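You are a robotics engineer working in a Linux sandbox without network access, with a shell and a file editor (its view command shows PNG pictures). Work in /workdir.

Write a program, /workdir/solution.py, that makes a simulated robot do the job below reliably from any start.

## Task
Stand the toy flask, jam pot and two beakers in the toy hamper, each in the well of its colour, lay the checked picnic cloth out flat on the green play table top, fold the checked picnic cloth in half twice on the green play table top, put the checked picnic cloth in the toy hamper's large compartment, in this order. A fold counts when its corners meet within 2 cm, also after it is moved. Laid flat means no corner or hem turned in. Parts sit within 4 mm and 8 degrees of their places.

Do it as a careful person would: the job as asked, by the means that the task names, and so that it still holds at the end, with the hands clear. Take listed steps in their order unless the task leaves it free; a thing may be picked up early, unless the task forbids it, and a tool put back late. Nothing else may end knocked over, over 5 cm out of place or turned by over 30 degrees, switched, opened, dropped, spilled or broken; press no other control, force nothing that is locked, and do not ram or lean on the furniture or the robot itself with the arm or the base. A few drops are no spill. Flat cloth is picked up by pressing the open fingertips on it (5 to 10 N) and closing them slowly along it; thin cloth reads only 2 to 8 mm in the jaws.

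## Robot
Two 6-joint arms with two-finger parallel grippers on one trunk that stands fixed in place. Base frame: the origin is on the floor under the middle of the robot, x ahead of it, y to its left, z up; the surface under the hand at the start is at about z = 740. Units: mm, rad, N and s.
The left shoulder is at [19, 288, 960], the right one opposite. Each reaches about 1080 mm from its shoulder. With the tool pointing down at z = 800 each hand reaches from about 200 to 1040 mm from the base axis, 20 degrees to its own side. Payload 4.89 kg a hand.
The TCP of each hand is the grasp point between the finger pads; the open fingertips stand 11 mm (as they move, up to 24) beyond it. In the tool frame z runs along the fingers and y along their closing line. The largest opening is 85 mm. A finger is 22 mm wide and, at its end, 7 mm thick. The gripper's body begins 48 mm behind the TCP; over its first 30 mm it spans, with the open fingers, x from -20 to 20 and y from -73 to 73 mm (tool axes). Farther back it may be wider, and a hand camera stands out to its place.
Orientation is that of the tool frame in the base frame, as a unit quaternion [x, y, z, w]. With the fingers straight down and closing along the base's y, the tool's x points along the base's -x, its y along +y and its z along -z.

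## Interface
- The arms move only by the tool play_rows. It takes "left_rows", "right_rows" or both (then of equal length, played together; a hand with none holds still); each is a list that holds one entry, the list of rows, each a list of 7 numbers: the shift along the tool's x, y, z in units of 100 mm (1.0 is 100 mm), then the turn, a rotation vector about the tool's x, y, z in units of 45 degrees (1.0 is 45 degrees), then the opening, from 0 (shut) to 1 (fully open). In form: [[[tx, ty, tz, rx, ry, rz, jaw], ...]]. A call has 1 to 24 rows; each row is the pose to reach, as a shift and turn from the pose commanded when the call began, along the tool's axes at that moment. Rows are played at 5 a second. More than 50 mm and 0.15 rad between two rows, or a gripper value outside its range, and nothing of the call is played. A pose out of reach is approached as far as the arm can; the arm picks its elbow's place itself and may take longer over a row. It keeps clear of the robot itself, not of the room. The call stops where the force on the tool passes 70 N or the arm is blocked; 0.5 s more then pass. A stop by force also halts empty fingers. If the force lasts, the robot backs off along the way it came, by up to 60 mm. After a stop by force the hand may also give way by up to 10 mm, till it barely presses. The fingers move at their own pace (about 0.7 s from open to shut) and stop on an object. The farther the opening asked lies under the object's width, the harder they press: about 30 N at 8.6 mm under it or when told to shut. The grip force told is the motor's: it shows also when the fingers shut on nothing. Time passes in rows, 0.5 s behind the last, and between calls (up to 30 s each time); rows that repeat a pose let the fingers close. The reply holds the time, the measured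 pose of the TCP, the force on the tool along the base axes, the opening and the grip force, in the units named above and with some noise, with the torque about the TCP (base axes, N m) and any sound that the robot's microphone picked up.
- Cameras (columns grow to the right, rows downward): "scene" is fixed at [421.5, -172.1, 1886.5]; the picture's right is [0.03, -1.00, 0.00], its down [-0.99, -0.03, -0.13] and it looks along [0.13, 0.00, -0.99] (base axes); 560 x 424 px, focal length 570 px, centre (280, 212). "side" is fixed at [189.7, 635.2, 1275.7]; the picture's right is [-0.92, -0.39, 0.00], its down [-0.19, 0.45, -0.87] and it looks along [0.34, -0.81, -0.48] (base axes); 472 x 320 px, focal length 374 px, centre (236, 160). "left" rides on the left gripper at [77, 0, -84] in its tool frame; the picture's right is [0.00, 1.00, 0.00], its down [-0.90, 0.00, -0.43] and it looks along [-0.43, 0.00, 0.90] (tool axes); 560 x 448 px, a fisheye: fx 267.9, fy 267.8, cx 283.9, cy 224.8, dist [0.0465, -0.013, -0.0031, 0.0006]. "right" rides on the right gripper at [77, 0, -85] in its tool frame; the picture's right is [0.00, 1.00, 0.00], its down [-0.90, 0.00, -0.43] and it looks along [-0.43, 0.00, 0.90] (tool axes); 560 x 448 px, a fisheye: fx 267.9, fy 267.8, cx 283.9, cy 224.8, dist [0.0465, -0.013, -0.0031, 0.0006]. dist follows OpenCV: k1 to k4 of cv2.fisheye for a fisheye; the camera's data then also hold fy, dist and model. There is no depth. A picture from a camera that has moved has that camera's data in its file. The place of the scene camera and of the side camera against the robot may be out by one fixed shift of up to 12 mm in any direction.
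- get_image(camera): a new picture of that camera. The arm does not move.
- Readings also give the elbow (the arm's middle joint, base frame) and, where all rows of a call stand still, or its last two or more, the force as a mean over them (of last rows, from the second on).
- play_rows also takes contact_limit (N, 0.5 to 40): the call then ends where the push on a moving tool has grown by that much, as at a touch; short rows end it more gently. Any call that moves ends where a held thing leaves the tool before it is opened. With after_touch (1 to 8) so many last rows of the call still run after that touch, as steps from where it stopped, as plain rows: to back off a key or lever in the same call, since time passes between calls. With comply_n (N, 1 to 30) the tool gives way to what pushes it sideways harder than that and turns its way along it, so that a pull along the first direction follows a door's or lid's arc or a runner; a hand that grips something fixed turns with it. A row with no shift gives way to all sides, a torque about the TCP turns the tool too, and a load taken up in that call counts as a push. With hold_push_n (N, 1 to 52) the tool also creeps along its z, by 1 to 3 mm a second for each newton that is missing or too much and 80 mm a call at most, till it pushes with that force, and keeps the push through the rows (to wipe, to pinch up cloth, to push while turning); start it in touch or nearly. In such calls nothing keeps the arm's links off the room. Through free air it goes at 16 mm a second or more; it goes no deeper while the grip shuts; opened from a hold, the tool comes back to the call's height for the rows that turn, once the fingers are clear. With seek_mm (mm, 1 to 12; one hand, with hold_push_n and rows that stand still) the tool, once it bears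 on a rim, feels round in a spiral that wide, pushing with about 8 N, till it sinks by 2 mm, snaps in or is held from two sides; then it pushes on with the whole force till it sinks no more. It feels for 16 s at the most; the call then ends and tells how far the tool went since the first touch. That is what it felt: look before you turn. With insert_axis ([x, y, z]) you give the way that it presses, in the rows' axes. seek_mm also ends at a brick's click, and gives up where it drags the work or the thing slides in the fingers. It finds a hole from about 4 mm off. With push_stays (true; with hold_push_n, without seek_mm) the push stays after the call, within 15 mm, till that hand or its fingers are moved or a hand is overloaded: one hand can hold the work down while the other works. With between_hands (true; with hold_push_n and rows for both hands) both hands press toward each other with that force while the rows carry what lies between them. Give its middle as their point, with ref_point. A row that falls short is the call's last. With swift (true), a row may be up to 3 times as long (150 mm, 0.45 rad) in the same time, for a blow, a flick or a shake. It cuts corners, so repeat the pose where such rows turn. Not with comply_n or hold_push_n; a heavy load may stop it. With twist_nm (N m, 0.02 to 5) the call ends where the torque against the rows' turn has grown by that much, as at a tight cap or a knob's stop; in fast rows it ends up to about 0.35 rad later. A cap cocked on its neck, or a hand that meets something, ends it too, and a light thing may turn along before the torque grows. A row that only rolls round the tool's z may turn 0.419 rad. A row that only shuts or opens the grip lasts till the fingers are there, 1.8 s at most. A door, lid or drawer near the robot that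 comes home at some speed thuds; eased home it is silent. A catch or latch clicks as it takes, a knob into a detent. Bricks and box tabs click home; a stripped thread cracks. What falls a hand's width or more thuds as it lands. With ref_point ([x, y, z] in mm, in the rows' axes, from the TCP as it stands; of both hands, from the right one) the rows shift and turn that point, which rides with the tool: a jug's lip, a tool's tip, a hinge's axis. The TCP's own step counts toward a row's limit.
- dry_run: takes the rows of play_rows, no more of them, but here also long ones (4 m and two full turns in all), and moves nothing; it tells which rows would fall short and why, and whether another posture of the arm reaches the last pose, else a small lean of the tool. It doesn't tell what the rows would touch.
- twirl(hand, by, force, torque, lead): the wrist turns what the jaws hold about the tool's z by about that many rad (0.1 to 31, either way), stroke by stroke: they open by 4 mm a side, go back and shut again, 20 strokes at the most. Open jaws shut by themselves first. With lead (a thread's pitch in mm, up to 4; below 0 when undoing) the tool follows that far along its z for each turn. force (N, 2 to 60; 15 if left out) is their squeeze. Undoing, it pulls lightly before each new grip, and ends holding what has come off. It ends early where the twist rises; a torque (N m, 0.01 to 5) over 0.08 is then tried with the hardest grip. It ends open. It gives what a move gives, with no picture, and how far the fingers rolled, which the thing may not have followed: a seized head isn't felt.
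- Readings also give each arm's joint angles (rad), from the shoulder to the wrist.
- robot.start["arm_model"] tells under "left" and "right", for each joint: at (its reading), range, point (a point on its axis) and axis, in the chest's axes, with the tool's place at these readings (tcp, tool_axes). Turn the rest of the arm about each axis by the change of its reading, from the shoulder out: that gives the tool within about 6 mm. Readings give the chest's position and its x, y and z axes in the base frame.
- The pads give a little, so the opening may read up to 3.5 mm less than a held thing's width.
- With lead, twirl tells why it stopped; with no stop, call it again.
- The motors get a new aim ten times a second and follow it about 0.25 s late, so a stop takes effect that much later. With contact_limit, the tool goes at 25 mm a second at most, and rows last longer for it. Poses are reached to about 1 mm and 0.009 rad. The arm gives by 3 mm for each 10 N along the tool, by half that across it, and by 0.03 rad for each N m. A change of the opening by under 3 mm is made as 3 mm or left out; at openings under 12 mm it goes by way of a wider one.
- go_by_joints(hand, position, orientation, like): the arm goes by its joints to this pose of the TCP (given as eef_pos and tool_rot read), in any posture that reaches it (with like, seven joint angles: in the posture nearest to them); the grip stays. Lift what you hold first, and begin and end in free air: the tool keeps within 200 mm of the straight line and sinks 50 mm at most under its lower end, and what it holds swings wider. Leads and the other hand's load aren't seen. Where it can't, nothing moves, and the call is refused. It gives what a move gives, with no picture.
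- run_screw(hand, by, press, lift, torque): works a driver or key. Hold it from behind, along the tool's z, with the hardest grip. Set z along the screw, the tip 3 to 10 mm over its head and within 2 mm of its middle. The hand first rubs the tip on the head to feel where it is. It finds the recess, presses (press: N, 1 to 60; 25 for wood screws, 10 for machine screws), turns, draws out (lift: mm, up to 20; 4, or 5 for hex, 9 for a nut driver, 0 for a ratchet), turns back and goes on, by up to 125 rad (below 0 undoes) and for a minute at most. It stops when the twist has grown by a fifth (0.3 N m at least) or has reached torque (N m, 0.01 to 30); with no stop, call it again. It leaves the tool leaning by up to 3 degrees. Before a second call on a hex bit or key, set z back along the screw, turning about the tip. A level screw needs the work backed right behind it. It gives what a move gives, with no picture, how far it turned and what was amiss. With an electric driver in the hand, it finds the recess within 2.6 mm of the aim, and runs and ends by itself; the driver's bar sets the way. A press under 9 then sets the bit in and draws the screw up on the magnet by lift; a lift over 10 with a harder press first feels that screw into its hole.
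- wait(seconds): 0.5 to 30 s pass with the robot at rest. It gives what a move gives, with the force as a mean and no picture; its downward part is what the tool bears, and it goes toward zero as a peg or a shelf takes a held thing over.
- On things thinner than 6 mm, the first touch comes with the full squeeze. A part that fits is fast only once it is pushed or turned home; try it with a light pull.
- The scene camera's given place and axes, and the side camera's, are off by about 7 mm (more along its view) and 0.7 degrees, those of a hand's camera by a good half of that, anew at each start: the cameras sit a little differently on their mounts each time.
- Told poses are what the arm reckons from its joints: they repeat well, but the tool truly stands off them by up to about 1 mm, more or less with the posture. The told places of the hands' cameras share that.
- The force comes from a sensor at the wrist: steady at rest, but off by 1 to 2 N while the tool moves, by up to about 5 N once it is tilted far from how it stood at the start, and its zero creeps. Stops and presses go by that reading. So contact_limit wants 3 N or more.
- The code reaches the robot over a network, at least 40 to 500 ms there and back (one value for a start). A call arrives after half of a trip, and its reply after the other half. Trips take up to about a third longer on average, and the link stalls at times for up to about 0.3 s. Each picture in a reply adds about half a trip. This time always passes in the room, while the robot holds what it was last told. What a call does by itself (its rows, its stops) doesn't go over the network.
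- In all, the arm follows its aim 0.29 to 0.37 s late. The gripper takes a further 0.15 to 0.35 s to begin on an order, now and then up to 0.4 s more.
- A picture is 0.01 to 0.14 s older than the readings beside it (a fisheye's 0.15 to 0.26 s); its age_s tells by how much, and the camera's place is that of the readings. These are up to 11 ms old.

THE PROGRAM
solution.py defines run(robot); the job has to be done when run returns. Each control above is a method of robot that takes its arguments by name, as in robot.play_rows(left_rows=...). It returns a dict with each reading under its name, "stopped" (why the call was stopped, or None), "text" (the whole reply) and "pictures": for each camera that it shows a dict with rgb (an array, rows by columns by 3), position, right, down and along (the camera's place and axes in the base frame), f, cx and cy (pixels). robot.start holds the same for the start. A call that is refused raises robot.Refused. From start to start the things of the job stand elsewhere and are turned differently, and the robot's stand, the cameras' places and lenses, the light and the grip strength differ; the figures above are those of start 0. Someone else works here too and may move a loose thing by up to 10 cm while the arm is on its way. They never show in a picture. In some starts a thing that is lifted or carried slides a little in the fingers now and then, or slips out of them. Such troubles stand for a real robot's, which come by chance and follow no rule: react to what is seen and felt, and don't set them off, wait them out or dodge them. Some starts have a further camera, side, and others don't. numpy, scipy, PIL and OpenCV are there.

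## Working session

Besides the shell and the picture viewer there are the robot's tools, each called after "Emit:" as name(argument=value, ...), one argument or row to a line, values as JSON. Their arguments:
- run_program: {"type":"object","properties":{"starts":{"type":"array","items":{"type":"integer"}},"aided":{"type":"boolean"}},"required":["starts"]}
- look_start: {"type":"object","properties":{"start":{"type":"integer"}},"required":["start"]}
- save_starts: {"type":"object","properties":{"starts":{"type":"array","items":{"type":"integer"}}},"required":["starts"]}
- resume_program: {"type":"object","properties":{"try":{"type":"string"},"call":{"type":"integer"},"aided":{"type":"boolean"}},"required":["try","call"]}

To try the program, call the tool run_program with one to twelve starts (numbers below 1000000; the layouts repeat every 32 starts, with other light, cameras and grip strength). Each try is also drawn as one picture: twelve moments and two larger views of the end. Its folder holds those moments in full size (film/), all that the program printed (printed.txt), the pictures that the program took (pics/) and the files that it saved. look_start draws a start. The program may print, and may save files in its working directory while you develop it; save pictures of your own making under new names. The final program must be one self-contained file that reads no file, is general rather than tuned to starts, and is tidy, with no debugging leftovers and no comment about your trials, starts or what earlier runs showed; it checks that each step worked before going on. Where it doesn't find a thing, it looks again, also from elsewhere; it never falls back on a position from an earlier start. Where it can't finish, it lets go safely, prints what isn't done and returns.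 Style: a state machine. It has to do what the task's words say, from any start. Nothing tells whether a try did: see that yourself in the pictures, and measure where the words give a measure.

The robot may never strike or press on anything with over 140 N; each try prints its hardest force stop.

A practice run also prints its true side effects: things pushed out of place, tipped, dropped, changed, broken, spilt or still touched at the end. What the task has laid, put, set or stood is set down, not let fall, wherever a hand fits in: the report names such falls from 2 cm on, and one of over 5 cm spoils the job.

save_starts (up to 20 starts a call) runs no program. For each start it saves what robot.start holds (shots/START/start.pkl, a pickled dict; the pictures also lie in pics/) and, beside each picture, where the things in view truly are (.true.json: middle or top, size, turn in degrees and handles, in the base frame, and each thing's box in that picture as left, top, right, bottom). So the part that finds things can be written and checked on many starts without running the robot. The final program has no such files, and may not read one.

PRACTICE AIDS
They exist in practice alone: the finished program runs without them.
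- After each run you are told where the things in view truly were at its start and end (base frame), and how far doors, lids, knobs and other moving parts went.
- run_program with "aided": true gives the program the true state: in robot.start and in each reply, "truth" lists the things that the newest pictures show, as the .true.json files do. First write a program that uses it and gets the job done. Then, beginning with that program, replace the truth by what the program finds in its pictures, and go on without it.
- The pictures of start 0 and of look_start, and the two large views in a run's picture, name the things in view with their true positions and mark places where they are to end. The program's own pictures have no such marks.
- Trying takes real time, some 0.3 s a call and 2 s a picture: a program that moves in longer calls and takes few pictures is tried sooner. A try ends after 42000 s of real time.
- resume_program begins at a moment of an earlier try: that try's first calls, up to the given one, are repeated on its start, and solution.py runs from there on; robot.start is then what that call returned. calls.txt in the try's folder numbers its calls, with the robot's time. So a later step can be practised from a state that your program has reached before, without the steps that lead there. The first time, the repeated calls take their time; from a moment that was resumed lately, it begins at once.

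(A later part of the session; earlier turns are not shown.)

```bash
cd /workdir/dev; sed -n 1,260p p5*.py
```

```text
# ---------------------------------------------------------------------------------------- planning

Site = namedtuple("Site", "point outward cost draw", defaults=(0.0,))
Plan = namedtuple("Plan", "grips carry lay swing goal cost")


class Grip(namedtuple("Grip", "pose outward cost draw", defaults=(0.0, 0.0))):
    """Where open fingertips touch down on the cloth, and how far the hand draws inward while they shut."""

    @property
    def shift(self):
        return at(-self.draw * heading(self.outward), 0.0)


def poses_of(grips):
    return {hand: grip.pose for hand, grip in grips.items()}


class Room:
    """What the arms have to keep clear of, and poses and ways that do so."""

    SPARE = 4.0
    LEANS = np.arange(-0.8, 0.81, 0.1)

    def __init__(self, table, hamper):
        self.table, self.hamper = table, hamper
        self.loose, self.stood = {}, []
        self.flattest_scoop = 1.1

    @property
    def compartment(self):
        return Frame(self.hamper.world(COMPARTMENT), self.hamper.yaw)

    def in_well(self, toy):
        return Sighting(toy, at(self.hamper.world(toy.well), HAMPER_FLOOR_Z + toy.height / 2), UP)

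    def slack(self, hand, pose):
        """How far the arm is, in this pose, from its limits and from anything in the room."""
        posture = Posture(hand, pose)
        balls, index = posture.balls, np.arange(len(Posture.RADII))
        (x, y), z = np.moveaxis(self.table.local(balls), -1, 0), balls[..., 2]
        gaps = [TABLE_HALF[0] + GAP_TO_BACK_WALL - x,
                TABLE_HALF[1] + y + np.where(z - Posture.RADII > SILL_Z, GAP_TO_SIDE_WALL, GAP_TO_SILL),
                np.where(index < Posture.HAND_AND_WRIST, norm(np.maximum(np.abs(balls[..., :2]) - CHEST_HALF, 0)), np.inf)]
        local = self.hamper.local(balls)
        blocks = [(np.where(index < Posture.FINGERTIPS, np.inf, np.maximum(-TABLE_HALF[0] - x, 0)), TABLE_Z),
                  (norm(np.maximum(NEIGHBOUR_CORNER - self.table.local(balls), 0)), TABLE_Z + 4)]
        blocks += [(norm(np.maximum(np.abs(local - middle) - half, 0)), HAMPER_RIM_Z) for middle, half in HAMPER_WALLS]
        for thing in [*self.loose.values(), *map(self.in_well, self.stood)]:
            toy = thing.toy
            radius, rise = (toy.radius, toy.height / 2) if thing.upright else (toy.height / 2, toy.radius)
            blocks.append((np.maximum(norm((balls - thing.middle)[..., :2]) - radius, 0), thing.middle[2] + rise))
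        gaps += [np.hypot(beside, np.maximum(z - top, 0)) - 18 * (index >= Posture.HAND) for beside, top in blocks]
        return np.minimum(posture.slack, np.min(np.min(gaps, axis=0) - Posture.RADII, axis=-1))

    def reaching(self, hand, pose, other_arm=None):
        """The pose, leaned no more than it takes to reach it and to clear the walls and the other arm's balls."""
        def slack(poses):
            gap = np.inf if other_arm is None else gap_between(Posture(hand, poses).balls, other_arm) - self.SPARE
            return np.minimum(np.minimum(self.slack(hand, poses), gap), 2 * self.SPARE)

        if slack(pose) == 2 * self.SPARE:
            return pose
        leaned = pose.but(lean=pose.lean + self.extra_leans(hand, pose.tip))
        return leaned[np.argmax(slack(leaned))]

    def extra_leans(self, hand, point):
        away = bearing(point - ARM_BASE[hand])
        ways = heading(np.array([away, *self.table.yaw - np.pi * np.array([0.25, 0.5, 0.0, 1.0]), away + np.pi]))
        return (np.arange(0.0, 1.21, 0.1)[:, None, None] * ways).reshape(-1, 2)

    def viewpoint(self, target, distance, yaw=0.1, aslant=0.1):
        """A pose from which the right hand's camera sees the target."""
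        poses = Pose(target, yaw, self.extra_leans(RIGHT, target))
        poses = poses.shifted(-poses.rot @ (distance * unit([-aslant, 0.0, 1.0]) + CAMERA_MOUNT))
        return poses[np.argmax(np.minimum(self.slack(RIGHT, poses), 2 * self.SPARE))]

    def gaps_along(self, poses, stations):
        """The room between the arms along the way through the stations, or None if that way isn't free.

        Arms that start in a tight spot may not go deeper.
        """
        path = path_through(poses, [{}, *stations], 25.0)
        gaps = gap_between(*(Posture(hand, path[hand]).balls for hand in HANDS))
        slacks = [gaps - self.SPARE, *(self.slack(hand, path[hand]) for hand in HANDS)]
        return gaps if all(slack.min() >= min(0.0, slack[0] - 2) for slack in slacks) else None

    def is_clear(self, poses, stations):
        return self.gaps_along(poses, stations) is not None

    def way(self, poses, goals, height):
        """Stations that take the hands up, across at the height and down to their goals, well apart if they can be."""
        park = {hand: {hand: PARKED[hand].but(opening=poses[hand].opening)} for hand in HANDS}
        single = {hand: {hand: goals[hand]} if hand in goals else {} for hand in HANDS}
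        orders = ([goals], [single[RIGHT], single[LEFT]], [single[LEFT], single[RIGHT]],
                  [park[LEFT], single[RIGHT], single[LEFT]], [park[RIGHT], single[LEFT], single[RIGHT]],
                  [{**park[LEFT], **park[RIGHT]}, goals])
        best, widest = None, -np.inf
        for legs, level in product(orders, (height, height + 70)):
            now, stations = dict(poses), []
            for leg in filter(None, legs):
                for part in (0.0, 0.5, 1.0):
                    between = {hand: Pose(*Pose.split(now[hand].numbers * (1 - part) + goal.numbers * part))
                               for hand, goal in leg.items()}
                    stations.append({hand: self.reaching(hand, pose.shifted(UP * max(level - pose.tip[2], 0)))
                                     for hand, pose in between.items()})
                stations.append(leg)
                now.update(leg)
            gaps = self.gaps_along(poses, stations)
            if gaps is not None and gaps.min() > widest + 2:
                best, widest = stations, gaps.min()
                if widest > min(gaps[0], gaps[-1], 26) - 3:
                    break
        return best

    def way_apart(self, poses):
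        """The short move of one hand that leaves the most room, for arms that bar each other's way."""
        def room_after(station):
            gaps = self.gaps_along(poses, [station])
            slacks = [min(self.slack(hand, pose), 30) for hand, pose in {**poses, **station}.items()]
            return -np.inf if gaps is None else gaps[-1] + 3 * sum(slacks)

        shifts = list(product((0, -70, 70), (0, -70, 70), (0, 50)))
        return max(({hand: poses[hand].shifted(shift)} for hand, shift in product(HANDS, shifts)), key=room_after)

    def ways_down(self, tips):
        """Series of shifts that bring cloth held at these tips onto a free part of the table, the simplest first."""
        def is_free(points, margin):
            return max(self.table.beyond(TABLE_HALF, points).max(), -self.hamper.beyond(HAMPER_HALF, points).min()) < -margin

        height = tips[:, 2].min() - TABLE_Z
        spots = self.table.world(list(product(range(-130, 131, 65), range(-280, 41, 40))))
        if height < 130 and is_free(tips, 5):
            yield [(12 - height) * UP]
        for spot in sorted(spots, key=lambda spot: norm(spot - HANDY_PLACE)):
            across, rise = spot - tips[:, :2].mean(axis=0), max(300 - height, 0)
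            if is_free(tips[:, :2] + across, 90):
                yield [rise * UP, at(across, rise), at(across, 12 - height)]

    def level_poses(self, hand, point, yaw, opening):
        """Poses whose level jaws touch down at the point, and a cost for each: endless where it isn't free."""
        leans = self.LEANS[:, None] * heading(yaw)
        ahead, rise = 8 * unit(leans) * ramp(norm(leans), 0.0, 0.2)[:, None], FINGER_HALF_WIDTH * np.sin(norm(leans))
        poses = Pose(point + at(ahead, rise), yaw, leans, opening)
        return poses, np.where(self.slack(hand, poses) >= self.SPARE, norm(leans) + norm(leans) ** 2, np.inf)

    def side_by_side(self, choices):
        """The cheapest poses, out of each hand's choices, that keep clear of each other, and their cost."""
        costs = sum(np.ix_(*(cost for _, cost in choices.values())))
        if len(choices) == 2 and np.isfinite(costs.min()):
            one, other = (Posture(hand, poses).balls for hand, (poses, _) in choices.items())
            costs = np.where(gap_between(one[:, None], other) >= 4 * self.SPARE, costs, np.inf)
        best = np.unravel_index(costs.argmin(), costs.shape)
        return {hand: poses[index] for (hand, (poses, _)), index in zip(choices.items(), best)}, costs.min()

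    def grips(self, sites, opening):
        """The ways for the hands to pinch, each at one of its sites, cheapest first."""
        choices = {hand: [] for hand in sites}
        for hand in sites:
            for site, flip in product(sites[hand], (-0.5, 0.5)):
                away = bearing(site.point - ARM_BASE[hand])
                yaw = away + wrap(site.outward + flip * np.pi - away)
                poses, costs = self.level_poses(hand, site.point, yaw, opening)
                if np.isfinite(costs.min()) and self.table.beyond(TABLE_HALF, site.point) < -18:
                    choices[hand].append((site, (poses, costs + site.cost + 0.02 * abs(yaw - away))))
        ways = []
        for chosen in product(*choices.values()):
            poses, cost = self.side_by_side({hand: choice for hand, (_, choice) in zip(sites, chosen)})
            if np.isfinite(cost):
                ways.append({hand: Grip(poses[hand], site.outward, cost / len(sites), site.draw)
                             for hand, (site, _) in zip(sites, chosen)})
        return sorted(ways, key=lambda way: sum(grip.cost for grip in way.values()))

    def slides(self, spots, start, goal):
        """Ways, each with its cost, in which open fingertips on these spots of the cloth slide it from frame to frame.

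        The fingers spread a little on the way, which keeps the cloth taut, and they turn it away from the table's edge.
        """
        swing, pair = goal.yaw - start.yaw, len(spots) == 2
        for hands, yaws in product(permutations(HANDS) if pair else [[RIGHT]],
                                   product(np.arange(-2, 2.1, 1 if pair else 0.25) * np.pi, repeat=len(spots))):
            stations, cost = [], 0.0
            for part in np.linspace(0, 1, 2 + int(3 * abs(swing))):
                detour = 35 * min(abs(swing), 1.0) * np.sin(np.pi * part) * heading(self.table.yaw)
                frame = Frame(start.origin + (goal.origin - start.origin) * part + detour, start.yaw + swing * part)
                points = at(frame.world(np.array(spots) * (1 + 0.02 * abs(swing) * part)), TABLE_Z + 2)
                poses, leaning = self.side_by_side({hand: self.level_poses(hand, point, frame.yaw + yaw, 60.0)
                                                    for hand, point, yaw in zip(hands, points, yaws)})
                stations.append({hand: poses[hand].but(tip=at(point, poses[hand].tip[2])) for hand, point in zip(hands, points)})
                cost += leaning + sum(0.01 * abs(pose.yaw) for pose in poses.values())
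                if np.isinf(cost):
                    break
            else:
                if self.is_clear({**PARKED, **stations[0]}, stations):
                    yield cost, stations

    def stations(self, route_for):
        """What the best way along a route costs, endlessly much if there is none, and its stations.

        The route depends on how far a hand leans as it scoops. The flatter it lies, the less it wedges the cloth aside.
        """
        best = dict.fromkeys(HANDS, (np.inf, []))
        for lean in np.arange(self.flattest_scoop, 0.55, -0.1):
            route = route_for(lean)
            steps, scooping = [step for part in route for step in part], len(route.enter) + len(route.shut)
            for hand, aslant, flip in product(HANDS, (0.2, 0.35, 0.1, 0.0, -0.2, -0.4, -0.55), (0.0, -np.pi, np.pi)):
                cost, poses = 1.1 - lean + 0.6 * abs(aslant - 0.2) + 0.03 * abs(flip), []
                for ideal in (step.pose(hand, self.table, aslant, flip) for step in steps):
                    if cost >= best[hand][0]:
                        break
                    pose = ideal if len(poses) < scooping or self.slack(hand, ideal) >= 0 else self.reaching(hand, ideal)
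                    poses.append(pose.shifted(ideal.lower_fingertip - pose.lower_fingertip))
                    is_free = self.slack(hand, poses[-1]) >= (2 if len(poses) == 1 else -2)
                    cost += 2 * norm(pose.lean - ideal.lean) / len(steps) if is_free else np.inf
                best[hand] = min(best[hand], (cost, poses), key=lambda entry: entry[0])
        stations = [dict(zip(HANDS, pair)) for pair in zip(*(poses for _, poses in best.values()))]
        if not stations or not self.way(PARKED, stations[0], TRAVEL_Z):
            return np.inf, None
        paths = path_through(stations[0], stations, 25.0)
        gap = gap_between(*(Posture(hand, path).balls for hand, path in paths.items()), Posture.FINGERTIPS).min()
        remaining = iter(stations)
        return (sum(cost for cost, _ in best.values()) + (max(20 - gap, 0) / 15) ** 2,
                Route(*(list(islice(remaining, len(part))) for part in route)))

    def places(self, hold, tips):
        """Frames, each with a cost, in which the cloth fits on the table and the tips reach, now and next time.

        Where the reach is short, a hem that is drawn over the near edge may be left hanging there.
        """
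        origins = Map(self.table, TABLE_HALF, 12.0).points[..., :2].reshape(-1, 1, 2)
        border, places = np.vstack([spaced(np.array(hold.footprint), 30.0), hold.footprint]), []
        border = np.vstack([border, border.mean(axis=0)])
        for yaw in self.table.yaw + np.radians((0, 15, 30) if hold.dip else np.arange(-180, 180, 15)):
            points = origins + rotated(border, yaw)
            hanging = np.clip(8 - TABLE_HALF[0] - self.table.local(points)[..., :1], 0, 80 * (hold.dip > 0))
            points = points + hanging * heading(self.table.yaw)
            crowding = np.maximum(self.table.beyond(TABLE_HALF - 30, points), -self.hamper.beyond(HAMPER_HALF + 45, points))
            cost = (np.maximum(crowding.max(axis=1), 0) / 24) ** 3 + hanging.max(axis=(1, 2)) / 70
            cost += hold.keenness * abs(wrap(yaw - hold.lead))
            cost += norm(points.mean(axis=1) - HANDY_PLACE) / 500
            cost += 2 * ramp(norm(origins + rotated(hold.next_grips, yaw) - ARM_BASE[LEFT][:2]).min(axis=1), 930, 1030)
            for (hand, tip), back in product(tips.items(), (0,) if hold.dip else (0, hold.slope[0][0])):
                spots = origins[:, 0] + rotated(tip - (back, 0), yaw)
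                distance, (x, y) = norm(spots - ARM_BASE[hand][:2]), self.table.local(spots).T
                cost += 0.3 * ramp(distance, 950, 1090) if back else 1.3 * ramp(distance, 900, 1100)
                cost[(distance > 1090) | (x > TABLE_HALF[0] - 45) | (y < 70 - TABLE_HALF[1])] = np.inf
            for _ in range(3):
                best = cost.argmin()
                places.append((cost[best], Frame(origins[best, 0], yaw)))
                cost[norm(origins[:, 0] - origins[best]) < 20] = np.inf
        return [place for place in places if place[0] < 6]

    def track(self, goal, hold, tips):
        """The frames and heights that held cloth is drawn through to the goal.

        With a dip, the free hem first hangs below the table's near edge, which combs it backward.
        """
        if not hold.dip:
```

```bash
cd /workdir/dev; sed -n 261,500p p5*.py
```

```text
            return [(Frame(goal.world((-back, 0)), goal.yaw), height) for back, height in hold.slope]
        landing = [(back, height) for back, height in hold.slope if height < hold.dip]
        track = self.track(goal, Hold(landing, 0), tips)
        while self.table.local(track[0][0].world(tips))[:, 0].max() > -TABLE_HALF[0] - 40:
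            (origin, yaw), _ = track[0]
            bend = np.clip(self.table.yaw - yaw, -0.12, 0.12)
            track.insert(0, (Frame(origin - 20 * heading(yaw + bend / 2), yaw + bend), hold.dip))
        return [(track[0][0], hold.slope[0][1]), *track[:-len(landing):3], *track[-len(landing):]]

    def landing(self, grips, start, goal, hold):
        """The poses that the hands end in, once they have taken the pinched cloth from frame to frame, and their cost."""
        swing, choices = wrap(goal.yaw - start.yaw), {}
        heights = floor_under(goal.origin, self.hamper) + hold.slope[-1][1] + FINGER_HALF_WIDTH * np.sin(np.abs(self.LEANS))
        for hand, grip in grips.items():
            spot, yaw = goal.world(hold.widened(start.local(grip.pose.tip + grip.shift))), grip.pose.yaw + swing
            poses = Pose(at(spot, heights), yaw, self.LEANS[:, None] * heading(yaw), 0.0)
            cost = 0.5 * norm(poses.lean) + 0.6 * norm(poses.lean - rotated(grip.pose.lean, swing))
            opened = poses.but(opening=44.0).shifted(at(hold.stroke * heading(grip.outward + swing), 0))
            choices[hand] = poses, np.where(np.minimum(self.slack(hand, poses), self.slack(hand, opened)) >= 1, cost, np.inf)
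        return self.side_by_side(choices)

    def carrying(self, grips, ends, start, goal, hold):
        """The plan that takes the hands from their grips to those ends, or None."""
        spots = {hand: start.local(grip.pose.tip + grip.shift) for hand, grip in grips.items()}
        wide = {hand: hold.widened(spot) for hand, spot in spots.items()}
        track, floor = self.track(goal, hold, list(wide.values())), floor_under(goal.origin, self.hamper)
        (first, top), swing = track[0], wrap(goal.yaw - start.yaw)
        first_swing = swing + first.yaw - goal.yaw

        def station(frame, tips, height, part=1.0):
            turned, poses, other_arm = frame.yaw - first.yaw + first_swing, {}, None
            for hand in sorted(grips, key=SIDE.get):
                grip = grips[hand].pose
                lean = rotated(grip.lean * (1 - part) + rotated(ends[hand].lean, -swing) * part, turned)
                pose = Pose(at(frame.world(tips[hand]), floor + height), grip.yaw + turned, lean, 0.0)
                poses[hand] = self.reaching(hand, pose, other_arm)
                other_arm = Posture(hand, poses[hand]).balls
            return poses

        carry = [station(Frame(start.origin + (first.origin - start.origin) * part, first.yaw - first_swing * (1 - part)),
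                         spots, top, part) for part in np.linspace(0, 1, 5)]
        lay = [station(frame, wide, height) for frame, height in track[:-1]] + [ends]
        drawn_back = {hand: pose.but(opening=44.0).shifted(at(hold.stroke * heading(grips[hand].outward + swing), 0) - 40 * pose.rot[:, 2])
                      for hand, pose in ends.items()}
        if not self.is_clear({**PARKED, **poses_of(grips)}, [*carry, *lay, drawn_back]):
            return None
        return Plan(grips, carry, lay, swing, goal, 0.0)

    def plan(self, ways, start, places, hold):
        """The cheapest plan out of the ways to grip and the places to lay the cloth, or None."""
        tries = []
        for grips, (cost, goal) in product(ways, places):
            swing = wrap(goal.yaw - start.yaw)
            line = bearing(grips[RIGHT].pose.tip - grips[LEFT].pose.tip) + swing if len(grips) == 2 else -1.0
            rolls = [bearing(goal.origin - ARM_BASE[hand][:2]) - grip.pose.yaw - swing for hand, grip in grips.items()]
            if -2.6 < line < 0.6 and np.max(np.abs(rolls)) < np.pi:
                tries.append((cost + sum(grip.cost for grip in grips.values()) + 0.1 * abs(swing), grips, goal))
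        best, attempts = None, Counter()
        for cost, grips, goal in sorted(tries, key=lambda entry: entry[0])[:900]:
            if best and cost > best.cost - 0.15 or attempts.total() > 160:
                break
            if attempts[id(grips)] < 12 and attempts[id(goal)] < 4:
                ends, awkwardness = self.landing(grips, start, goal, hold)
                if cost + awkwardness < (best.cost if best else np.inf):
                    plan = self.carrying(grips, ends, start, goal, hold)
                    best = plan._replace(cost=cost + awkwardness) if plan else best
                    attempts.update((id(grips), id(goal)))
        return best

    def plan_on_table(self, ways, start, hold):
        """The cheapest plan that lays the cloth on the table: over its edge, else down a long or a short slope."""
        plans, plain = [], hold._replace(dip=0.0)
        kinds = [(plain, 1.5), (plain._replace(slope=np.array(hold.slope) * (0.82, 1.0)), 2.0)]
        for kind, cost in [(hold, 0.0), *kinds] if hold.dip else [(kind, cost - 1.5) for kind, cost in kinds]:
            if ways and not any(plan.cost < cost + 1.0 for plan in plans):
                tips = {hand: hold.widened(start.local(grip.pose.tip)) for hand, grip in ways[0].items()}
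                plan = self.plan(ways, start, self.places(kind, tips), kind)
                plans += [plan._replace(cost=plan.cost + cost)] if plan else []
        return min(plans, key=lambda plan: plan.cost, default=None)


class Hold(namedtuple("Hold", "slope stroke footprint next_grips lead keenness widen dip",
                      defaults=((), [(0, 0)], 0.0, 0.25, 0.0, 0.0))):
    """How held cloth comes down, in a frame at the held corner, hem or fold with x the way that it is drawn.

    The slope lists the tips' distances back from the end and their heights. The hands move apart by widen
    before it, and outward by the stroke as they open. The lead is the heading that suits best, and the
    keenness is what each rad off it costs.
    """

    def widened(self, tip):
        return tip + (0, np.sign(tip[1]) * self.widen / 2)


HANDY_PLACE = np.array([620.0, -100.0])
LANDING = [(30, 38), (-10, 30), (0, 6)]
CORNER_HOLD = Hold([(410, 380), *LANDING], 27, [(20, 0), (-260, 100), (-390, 0), (-260, -100)], [(-45, 0)], 2.0)
HALF_CLOTH = CLOTH_SIDE / 2 * np.array([(0, -1), (0, 1), (-1, 1), (-1, -1)])
FOLD_HOLD = Hold([(200, 150), (200, 124), (140, 98), (60, 48), (0, 5)], 0, HALF_CLOTH, side_middles(HALF_CLOTH)[::2], dip=65.0)


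def hem_hold(span, widen, surer_side, true_hem):
    """Both hands on one edge. Unless they are a side's length apart, some cloth lies beyond the less sure corner.

    A true hem is best drawn over the table's edge; any other edge may be a fold with more cloth ahead of it.
    """
    skew = np.arccos(min(CLOTH_SIDE / span, 1.0))
    beyond = 0.8 * (CLOTH_SIDE * (np.cos(skew) + np.sin(skew)) - span)
    left, right = (span / 2 + (beyond if way * surer_side < 0 else 0.0) for way in (1, -1))
    front, back = 25 if true_hem else 65, -4 - CLOTH_SIDE * np.cos(skew)
    footprint = np.array([(front, -span / 2), (front, span / 2), (back, left), (back, -right)])
    return Hold([(310, 290), (300, 245), (160, 125), *LANDING], 27, footprint, side_middles(footprint),
                keenness=1.0 if true_hem else 0.25, widen=widen, dip=120.0 * true_hem)


def corner_sites(cloth, corner, hamper, lead, paired):
    """Where to pinch with both fingertips on the cloth next to a corner: across either edge, or along the middle.

    A hem held at both ends is best pinched along its length, for a flap that leads the way is apt to turn under.
    """
    middle, sites = unit(corner.sides.sum(axis=0)), []
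    for inward in (*(unit(middle - side * (side @ middle)) for side in corner.sides), middle):
        if inward is middle:
            spots, cost = corner.point + (CORNER_INSET + np.arange(8, 24, 3)[:, None]) * middle, 0.5 * ramp(corner.angle, 0.9, 1.4)
        else:
            along = unit(middle - inward * (inward @ middle))
            spots, cost = corner.point + CORNER_INSET * inward + np.arange(14, 40, 3)[:, None] * along, 0.0
        leading = -inward @ heading(lead)
        cost, draw = cost + (1.4 * abs(leading) if paired else 0.4 * (1 - leading)), paired * CORNER_PINCH / 4 * (1 - leading ** 2)
        for index, spot in enumerate(spots):
            if cloth.depth(spot + 26 * inward) > 7 and cloth.depth(spot - 22 * inward) > 2:
                sites.append(Site(at(spot, floor_under(spot, hamper) + 5), bearing(-inward), cost + 0.12 * index, draw))
                break
    return sites


class Step(namedtuple("Step", "tips height roll lean opening", defaults=(0.0,))):
    """Both hands as they lean in to hold a cloth's side edges by their faces; the roll turns the held end over.

    The places of the lower fingertips are given in the table's frame, the left one first.
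    """

    def pose(self, hand, table, aslant, flip):
        """Pointing aslant toward the table keeps the knuckles off its edge.

        A hand that has to lean the other way still closes along that edge; it dips less and keeps back while it is low.
        A flip of half a turn changes only the side that the hand's camera is on.
        """
        height = self.height + 0.4 * min(aslant, 0) * min(self.height, 0)
        back = 1.3 * self.lean * max(0.05 - aslant, 0) * max(8 - height, 0) * (self.roll == 0)
        tips = table.world(self.tips - (back, 0))
        ahead, skew = bearing(left_of(tips[1] - tips[0])), SIDE[hand] * aslant * max(np.cos(self.roll), -1.0 * (aslant > 0))
        pose = Pose(at(tips[HANDS.index(hand)], TABLE_Z + height), ahead + skew * (aslant > 0) + flip + SIDE[hand] * self.roll,
                    -SIDE[hand] * self.lean * left_of(heading(ahead + skew)), self.opening)
        return pose.shifted(pose.tip - pose.lower_fingertip)

    def opened(self, opening, out=0.0, up=0.0):
        return self._replace(tips=self.tips + out * OUTWARD, height=self.height + up, opening=opening)

    def leaving(self, out, rise):
        """Steps that draw the lower fingertips out from under the cloth, with the upper ones well clear of it."""
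        return [self.opened(13.0, 3), self.opened(34.0, 3), self.opened(34.0, out, rise), self.opened(34.0, out + 13, rise + 35)]


Route = namedtuple("Route", "enter shut lift land leave")
OUTWARD = np.array([(0.0, 1.0), (0.0, -1.0)])
SLACK = 4.5  # Shutting jaws take up some of the cloth between the hands, so each hand comes this much closer.


class Strip(namedtuple("Strip", "near far")):
    """Folded cloth at the table's near edge: its near and its far corners in the table's frame, the left ones first."""

    @classmethod
    def of(cls, corners):
        return cls(*(end[np.argsort(-end[:, 1])] for end in corners[np.argsort(corners[:, 0])].reshape(2, 2, 2)))

    @property
    def overhang(self):
        return -TABLE_HALF[0] - self.near[:, 0]

    def tips(self, inset):
        part = (-TABLE_HALF[0] - GRIP_OFF_EDGE - self.near[:, :1]) / (self.far - self.near)[:, :1]
        return self.near + part * (self.far - self.near) - inset * OUTWARD

    def scoop(self, inset, lean):
        """Steps that bring the lower fingertips under the drooping side edges, and steps that raise them as the jaws shut."""
        held = Step(self.tips(inset), 1.0, 0.0, lean)
        widest = min((35 + inset / np.tan(lean)) / np.sin(lean), 62.0)
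        depth = widest * np.sin(lean) - 18
        beside, back = held.opened(widest, inset + 11), held._replace(tips=held.tips - (6, 0)).opened(widest, inset + 11)
        return ([back._replace(height=14), back._replace(height=-11), beside._replace(height=-11),
                 beside._replace(height=1 - depth), held.opened(widest, 0, -depth)],
                [held.opened(opening, 0, -depth * (opening / widest) ** 2) for opening in (*np.linspace(widest - 5, 14, 7), 0.0)])

    def folding(self, drawn, lean):
        """The route that lays the near end on the far one, once the cloth is drawn that far toward the robot."""
        inset, along = 15, unit(self.far - self.near)
        tips = self.tips(inset + SLACK)
        beyond_tips = (tips - self.near)[:, :1] - 1 + drawn / 30
        across = norm(tips[0] - tips[1]) / 2 * unit(self.far - self.far.mean(axis=0))
        start, end = tips - (drawn, 0), self.far.mean(axis=0) + across - along * beyond_tips + (-drawn, 2)
        rising = [(-0.06, 50, 0.4)] if drawn else [(0.03, 20, 0.25), (0.16, 56, 0.8)]
        rising += [(0.33, 105, 1.3), (0.5, norm(end - start).mean() / 2 - 14, np.pi / 2)]
        lift, land = ([Step(start + part * (end - start) - 3 * np.sin(roll) * OUTWARD, height, roll, leaning)
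                       for part, height, roll, leaning in half] for half in (
            [(part, height, roll, min(lean + height / 300, 1.05)) for part, height, roll in rising],
            [(0.67, 105, 1.85, 1.05), (0.85, 52, 2.35, 0.95), (0.96, 24, 2.9, 0.85), (1.0, 11, np.pi, 0.85)]))
        return Route(*self.scoop(inset, lean), lift, land, land[-1].leaving(inset + SLACK + 8, 2))

    def packing(self, place, lean):
        """The route that hangs the cloth by its near end and draws it over the far rim into the compartment's frame.

        The rim combs the free corners backward.
        """
        inset = 20
        tips = self.tips(inset + SLACK)
        length, across = np.mean(self.far[:, 0] - tips[:, 0]), norm(tips[0] - tips[1]) / 2 * OUTWARD
        behind, over, short, end = (place.world(across + (x, 0)) for x in (114, 40, -20, CLOTH_SIDE / 4 - length))
        lift = [Step(tips + (ahead, 0), height, roll, min(lean + height / 300, 1.0)) for ahead, height, roll in (
            (0, 14, 0.0), (10, 32, 0.3), (70, 120, 0.8), (110, length + 50, 0.9))]
        land = [Step(behind, length + 12, 0.9, 1.0), Step(over, 102, 0.7, 0.9), Step(short, 55, 0.35, 0.8),
                Step(end + 2 * OUTWARD, 15, 0.0, 0.55)]
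        return Route(*self.scoop(inset, lean), [*lift, Step(behind, length + 50, 0.9, 1.0)], land, land[-1].leaving(19, 16))
```

```bash
cd /workdir/dev; sed -n 1,330p p6*.py
```

```text
# ---------------------------------------------------------------------------------------- the job

class State(Enum):
    SURVEY = "find the table and the hamper"
    STAND_TOYS = "stand the toys in their wells"
    SEE_CLOTH = "see how the cloth lies"
    LAY_FLAT = "lay the cloth out flat"
    SMOOTH = "smooth the cloth"
    UNCURL = "turn a corner of the cloth out"
    SQUARE_UP = "draw the cloth square"
    FOLD_ONCE = "fold the cloth in half"
    SLIDE = "slide the folded cloth to the table's edge"
    FOLD_TWICE = "fold the cloth in half again"
    PACK = "put the cloth in the hamper"
    CHECK = "make sure that the hamper is packed"
    DONE = "done"


class HeldToy(namedtuple("HeldToy", "toy foot axis")):
    """A toy in the right hand: its foot and its axis in the tool's axes, from the tip."""

    @classmethod
    def of(cls, sighting, pose):
        return cls(sighting.toy, (sighting.level(0) - pose.tip) @ pose.rot, sighting.axis @ pose.rot)

    def seen_from(self, pose):
        axis = pose.rot @ self.axis
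        return Sighting(self.toy, pose.tip + pose.rot @ self.foot + axis * self.toy.height / 2, axis)

    def standing(self, foot, yaw, tilt=0.0):
        """The hand's pose, or poses, that hold the toy with its foot there, upright or tilted."""
        lean = np.arctan2(-self.axis[0], -self.axis[2])
        pose = Pose(foot, yaw, (lean - np.sign(lean) * tilt) * heading(yaw), 2 * self.toy.radius - 5)
        return pose.shifted(-pose.rot @ self.foot)

    def lying(self, spot, top_bearing):
        """The hand's pose, or poses, that lay the toy on its side at the spot."""
        return self.standing(spot + self.toy.radius * UP, wrap(top_bearing + np.pi * (self.axis[0] > 0)), np.pi / 2)


class Job:
    """The state machine: each state's method looks, acts once and returns the next state."""

    MOST_VISITS = {State.SURVEY: 8, State.STAND_TOYS: 24, State.SEE_CLOTH: 250, State.LAY_FLAT: 40, State.SMOOTH: 70,
                   State.UNCURL: 50, State.SQUARE_UP: 40, State.SLIDE: 40}
    MOST_TROUBLES_IN_A_ROW, TROUBLES_BEFORE_REFOLDING = 9, 3
    TOY_CARRY_Z = TABLE_Z + 63

    def __init__(self, robot):
        self.arms = Arms(robot)
        self.first_views = [View(picture, np.zeros(6)) for name, picture in robot.start["pictures"].items() if name != "side"]
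        self.room = self.cloth = self.cloth_place = None
        self.toy_taken_at = None
        self.tried, self.shares, self.smoothed, self.uncurled = [], [], [], []
        self.times_squared, self.folds_begun, self.cloth_steps_done, self.crease_side = 0, 0, 0, 0.0
        self.overrun, self.lengths = -1.0, None
        self.visits = Counter()

    def work(self):
        state, troubles = State.SURVEY, Counter()
        while state is not State.DONE:
            self.visits[state] += 1
            if self.visits[state] > self.MOST_VISITS.get(state, 10) or troubles[state] >= self.MOST_TROUBLES_IN_A_ROW:
                break
            if state is not State.SEE_CLOTH: print("==", state.name)  #DBG
            try:
                troubles[state], state = 0, getattr(self, state.name.lower())()
            except Trouble as trouble:
                print(f"While trying to {state.value}: {trouble}")
                self.let_go()
                if state not in (State.SURVEY, State.STAND_TOYS):
                    troubles[state] += 1
                    if troubles[state] % self.TROUBLES_BEFORE_REFOLDING == 0:
                        self.folds_begun = 0
                    state = State.SEE_CLOTH
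        self.let_go()

    def steps_left(self):
        toys_stand = self.room and len(self.room.stood) == len(TOYS)
        cloth_steps = [State.LAY_FLAT, State.FOLD_ONCE, State.FOLD_TWICE, State.PACK]
        return [State.STAND_TOYS] * (not toys_stand) + cloth_steps[self.cloth_steps_done:]

    # ------------------------------------------------------------------------------------ moving about

    def travel(self, goals, height=TRAVEL_Z):
        stations = self.room.way(self.arms.poses(), goals, height)
        if stations is None:
            raise Trouble("there is no free way for the hands")
        self.arms.move(*stations)

    def look_at(self, point, *viewpoint):
        self.travel({LEFT: PARKED[LEFT], RIGHT: self.room.viewpoint(point, *viewpoint)})
        return self.arms.look()

    def lift(self, hands, height, opening):
        """Opens the hands, so that neither finger sinks, and draws them back along their fingers."""
        poses = {hand: pose.but(opening=opening).shifted(max(opening - pose.opening, 0) / 2 * abs(pose.rot[2, 1]) * UP)
                 for hand, pose in self.arms.poses(hands).items()}
        with suppress(Trouble):
            self.arms.move(poses, {}, {hand: pose.shifted(-height * pose.rot[:, 2]) for hand, pose in poses.items()}, step=20)

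    def let_go(self):
        """Puts down whatever the hands hold and takes them out of the way."""
        for step in (self.put_toy_back, self.put_cloth_down, self.open_hands, self.park):
            try:
                if self.room:
                    step()
            except Trouble as trouble:
                print(f"While letting go: {trouble}")

    def open_hands(self):
        shut = [hand for hand in HANDS if self.arms.asked[hand] < 40]
        if shut:
            self.lift(shut, 20, 44.0)

    def park(self):
        for _ in range(4):
            if not self.room.way(self.arms.poses(), PARKED, TRAVEL_Z):
                self.arms.move(self.room.way_apart(self.arms.poses()))
        self.travel(PARKED)

    # ------------------------------------------------------------------------------------ the room

    def survey(self):
        """Finds the table and the hamper, and from the wells how the right camera sits on its mount."""
        views, self.first_views = self.first_views or [self.arms.look(name) for name in ("scene", *HANDS)], None
        table = find_table(views)
        hampers = [(view, find_hamper(view, table)) for view in views] if table else []
        hampers = [(norm(view.position - at(found.origin, TABLE_Z)), found) for view, found in hampers if found]
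        if not hampers:
            self.arms.move({hand: pose.shifted((-25, 25, 25)) for hand, pose in self.arms.poses().items()})
            raise Trouble("the table and the hamper are not in sight")
        self.room = room = Room(table, min(hampers, key=lambda entry: entry[0])[1])
        sights = []
        for spot, distance, yaw in (((WELL_ROW_X, 0), 215, -0.4), ((WELL_ROW_X, 0), 215, 1.9), ((0, -60), 340, 1.57)):
            view = self.look_at(at(room.hamper.world(spot), WELL_RIM_Z), distance + 15 * (self.visits[State.SURVEY] - 1), yaw)
            room.hamper = find_hamper(view, table) or room.hamper
            sights.append((view, room.hamper))
        self.arms.mount_error, room.hamper = calibrate(sights, room.hamper)
        overview = self.look_at(at(table.world((-40, -100)), TABLE_Z), 440)
        closer = find_table([overview, *(view for view, _ in sights)])
        room.table = closer if closer and norm(closer.origin - table.origin) < 50 else table
        KEEP.update(cal=self.arms.mount_error, hamper=tuple(room.hamper))  #DBG
        return State.STAND_TOYS

    def follow_hamper(self, view):
        """Takes over the hamper's place from its wells, else from its outline; tells whether it was moved far."""
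        room = self.room
        wells = {toy: find_well(view, toy, room.hamper) for toy in TOYS if toy not in room.stood}
        if all(found is None for found in wells.values()):
            wells = {toy: self.seat_of(toy, view) for toy in room.stood}
        shifts = [found[:2] - room.hamper.world(toy.well) for toy, found in wells.items() if found is not None]
        print("hamper", np.round(shifts, 1).tolist())  #DBG
        if shifts:
            shift = np.median(shifts, axis=0)
            room.hamper = Frame(room.hamper.origin + shift * ramp(norm(shift), 0.0, 2.0), room.hamper.yaw)
            return False
        seen = find_hamper(view, room.table)
        if seen is None:
            raise Trouble("the hamper is not in sight")
        print("hamper outline", seen.origin - room.hamper.origin, np.degrees(seen.yaw - room.hamper.yaw).round(1))  #DBG
        moved = norm(seen.origin - room.hamper.origin) + 100 * abs(seen.yaw - room.hamper.yaw) > 8
        if moved:
            room.hamper = seen
        return moved

    # ------------------------------------------------------------------------------------ the toys

    def stand_toys(self):
        waiting = [toy for toy in TOYS if toy not in self.room.stood]
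        if not waiting:
            return State.SEE_CLOTH
        toy = min(waiting, key=lambda toy: self.visits[toy] // 4)
        self.visits[toy] += 1
        if toy not in self.room.loose:
            self.search_toy(toy)
        elif self.room.loose[toy].upright:
            self.put_in_well(self.room.loose.pop(toy))
        else:
            self.stand_up(self.room.loose.pop(toy))
        return State.STAND_TOYS

    def search_toy(self, wanted):
        """Looks from one place after another till the toy is seen, noting the other toys on the way."""
        room = self.room
        room.loose = {}
        for spot, yaw, aslant in (((20, -180), 1.57, 0.42), ((0, 0), 0.1, 0.1), ((40, -180), 0.0, 0.42), ((190, -40), 0.0, 0.3),
                                  ((-40, -420), 0.0, 0.3), ((180, -420), 0.0, 0.3), ((0, 0), 1.57, 0.42)):
            view = self.look_at(at(room.hamper.world(spot), WELL_RIM_Z), 330, yaw, aslant)
            if aslant < 0.2:
                self.follow_hamper(view)
                room.stood += [toy for toy in TOYS if toy not in room.stood and self.is_in_well(toy, view)]
            found = [find_toy(view, toy, room.table, room.hamper) for toy in TOYS if toy not in (*room.stood, *room.loose)]
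            room.loose.update({sighting.toy: sighting for sighting in found if sighting})
            if wanted in (*room.stood, *room.loose):
                return
        raise Trouble(f"the {wanted.name} is not in sight")

    def seat_of(self, toy, view):
        """The toy's middle, if the view shows it standing in its well; else None."""
        expected = self.room.in_well(toy)
        seen = expected.fitted(view, LEVEL_AXES)
        print("in well", toy.name, norm(seen.middle - expected.middle).round(1), round(seen.likeness(view, view.colour(toy.colour)), 2))  #DBG
        if norm(seen.middle - expected.middle) < 5 and seen.likeness(view, view.colour(toy.colour)) > 0.6:
            return seen.middle
        return None

    def is_in_well(self, toy, view):
        return self.seat_of(toy, view) is not None

    def toy_grip(self, sighting, purposes):
        """The best pose to take the toy in, and a function that gives the pose to put it down in once it is held.

        Each purpose gives a choice of such poses for a held toy; the first that can be served is taken.
        """
        room, toy = self.room, sighting.toy
        away = bearing(sighting.middle - ARM_BASE[RIGHT])
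        turns = np.arange(-2.4, 2.5, 0.2) if sighting.upright else wrap(bearing(sighting.axis) - away + np.array([0, np.pi]))
        yaw, lean = (grid.ravel() for grid in np.meshgrid(away + turns, np.arange(-1.1, 1.11, 0.1)))
        grips = Pose(sighting.level(toy.grip_at), yaw, lean[:, None] * heading(yaw), 2 * toy.radius + 18)
        grips = grips.shifted((10 if sighting.upright else 6) * grips.rot[..., 2])
        slack = np.minimum(room.slack(RIGHT, grips), room.slack(RIGHT, grips.shifted(70 * UP)))
        ideal = np.zeros(2) if sighting.upright else -np.pi / 4 * sighting.axis[:2]
        costs = 2 * norm(grips.lean - ideal) + 0.1 * np.abs(yaw - np.pi / 2) - ramp(slack, 0, 15)
        for places, index in product(purposes, sorted(np.flatnonzero(slack > 0), key=costs.__getitem__)[:80]):
            ends = places(HeldToy.of(sighting, grips[index]))
            free = np.minimum(room.slack(RIGHT, ends.shifted(4 * UP)), room.slack(RIGHT, ends.shifted(60 * UP))) > 0
            if free.any():
                return grips[index], lambda held: places(held)[tuple(np.argwhere(free)[0])]
        raise Trouble(f"the {toy.name} can't be reached")

    def take_toy(self, sighting, *purposes):
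        """Takes the toy, looking again from above it and once more before the jaws shut."""
        arms, toy = self.arms, sighting.toy
        for _ in range(3):
            grip, place = self.toy_grip(sighting, purposes)
            self.travel({RIGHT: grip.shifted(UP * (toy.height - toy.grip_at + 35))})
            seen, sighting = sighting, find_toy(arms.look(), toy, self.room.table, self.room.hamper)
            if sighting is None or sighting.upright != seen.upright:
                raise Trouble(f"the {toy.name} is not where it was")
            if norm(sighting.level(0) - seen.level(0)) < 5:
                break
        grip = grip.shifted(sighting.middle - seen.middle)
        touched = arms.move({RIGHT: grip.but(tip=at(grip.tip, arms.pose(RIGHT).tip[2] - 10))}, {RIGHT: grip}, contact_limit=6)
        view = arms.look()
        seen = sighting.fitted(view, LEVEL_AXES)
        print("take", toy.name, "lean %.1f" % norm(grip.lean), seen.middle - sighting.middle, round(seen.likeness(view, view.colour(toy.colour)), 2))  #DBG
        if touched or norm(seen.middle - sighting.middle) > 4 or seen.likeness(view, view.colour(toy.colour)) < 0.5:
            raise Trouble(f"the {toy.name} is not between the jaws")
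        self.toy_taken_at = grip.but(opening=2 * toy.radius - 5)
        arms.move({RIGHT: self.toy_taken_at}, hold=2)
        if abs(arms.width(RIGHT) - 2 * toy.radius) > 3.8:
            raise Trouble(f"the jaws did not shut on the {toy.name}")
        return HeldToy.of(seen.fitted(arms.look(), LEVEL_AXES), arms.pose(RIGHT)), place

    def after_sliding(self, held, view):
        """The held toy as it now sits in the jaws."""
        pose = self.arms.pose(RIGHT)
        seen = held.seen_from(pose).fitted(view, np.eye(3), pose.rot[:, 1])
        if seen.likeness(view, view.colour(held.toy.colour)) < 0.4:
            raise Trouble(f"the {held.toy.name} has shifted in the jaws")
        now = HeldToy.of(seen, pose)
        print("slid", now.foot - held.foot, (now.axis - held.axis)[0] * 57 // 1)  #DBG
        return now if norm((now.foot - held.foot) / (2.0, 2.0, 3.0)) > 1 else held

    def put_in_well(self, sighting):
        arms, room, toy = self.arms, self.room, sighting.toy
        turns = np.array([1.57, 1.3, 1.85, -1.57])
        held, place = self.take_toy(sighting, lambda held: held.standing(room.in_well(toy).level(0), room.hamper.yaw + turns))
        above = (self.TOY_CARRY_Z - HAMPER_FLOOR_Z) * UP
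        for reach in (1.3, 2.6, 2.0):
            for _ in range(3):
                beside = place(held).shifted(above + at(48 * heading(room.hamper.yaw), 0))
                self.travel({RIGHT: room.reaching(RIGHT, beside)}, beside.tip[2])
                view = arms.look()
                if not self.follow_hamper(view):
                    break
            held = self.after_sliding(held, view)
            if self.feel_for_well(place(held), above, reach):
                break
        else:
            raise Trouble(f"the {toy.name} does not go into its well")
        self.release_toy()
        if self.is_in_well(toy, arms.look()):
            room.stood.append(toy)

    def feel_for_well(self, seated, above, reach):
        """Lowers the toy gently, on the spot and then that far round it, till it sinks past the well's rim."""
        arms, rim = self.arms, (WELL_RIM_Z + 5 - HAMPER_FLOOR_Z) * UP
        arms.move({RIGHT: seated.shifted(above)}, {RIGHT: seated.shifted(rim + 4 * UP)}, step=25)
        for offset in (np.zeros(2), *reach * heading(np.arange(5) * 0.8 * np.pi + reach)):
            aim = seated.shifted(at(offset, 0))
            arms.move({RIGHT: aim.shifted(rim)}, {}, {RIGHT: aim.shifted(-6 * UP)}, step=5, contact_limit=4)
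            print("set", arms.pose(RIGHT).tip - seated.tip)  #DBG
            if arms.pose(RIGHT).tip[2] < seated.tip[2] + 7:
                return True
            arms.move({RIGHT: aim.shifted(rim)})
        return False

    def stand_up(self, sighting):
        """Stands a fallen toy on a bare part of the table; where that is out of reach, first lays it more handily."""
        room = self.room
        view = self.look_at(sighting.middle, 260)
        sighting = find_toy(view, sighting.toy, room.table, room.hamper)
        if sighting is None or sighting.upright:
            return
        grid = Map(room.table, TABLE_HALF - 20, 5.0)
        bare = np.pad(view.sample([view.green], grid.points)[0] > 0.5, 1).astype(np.uint8)
        spots = grid.points[::5, ::5][cv2.distanceTransform(bare, cv2.DIST_L2, 3)[1:-1:5, 1:-1:5] * grid.pitch > 55]
        spots = spots[np.argsort(norm(spots - sighting.middle) + norm(spots[:, :2] - HANDY_PLACE))[:12], None]
        yaws = np.array([0.0, 0.6, -0.6, 1.2, -1.2, 1.8, -1.8, 2.4, -2.4])
        homeward = bearing(ARM_BASE[RIGHT] - sighting.middle) + yaws[:5]
        held, place = self.take_toy(sighting, lambda held: held.standing(spots, yaws), lambda held: held.lying(spots, homeward))
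        self.travel({RIGHT: place(held).shifted(25 * UP)})
        self.toy_taken_at = place(self.after_sliding(held, self.arms.look()))
        self.put_toy_back()

    def put_toy_back(self):
        place, self.toy_taken_at = self.toy_taken_at, None
        if place and self.arms.width(RIGHT) > place.opening + 1:
            if norm((self.arms.pose(RIGHT).tip - place.tip)[:2]) > 15:
                self.travel({RIGHT: place.shifted(20 * UP)}, TRAVEL_Z + 15)
            self.arms.move({RIGHT: place.shifted(6 * UP)}, {RIGHT: place.shifted(-8 * UP)}, step=5, contact_limit=4)
            self.release_toy()

    def release_toy(self):
        self.toy_taken_at = None
        pose = self.arms.pose(RIGHT).but(opening=self.arms.width(RIGHT) + 9)
```

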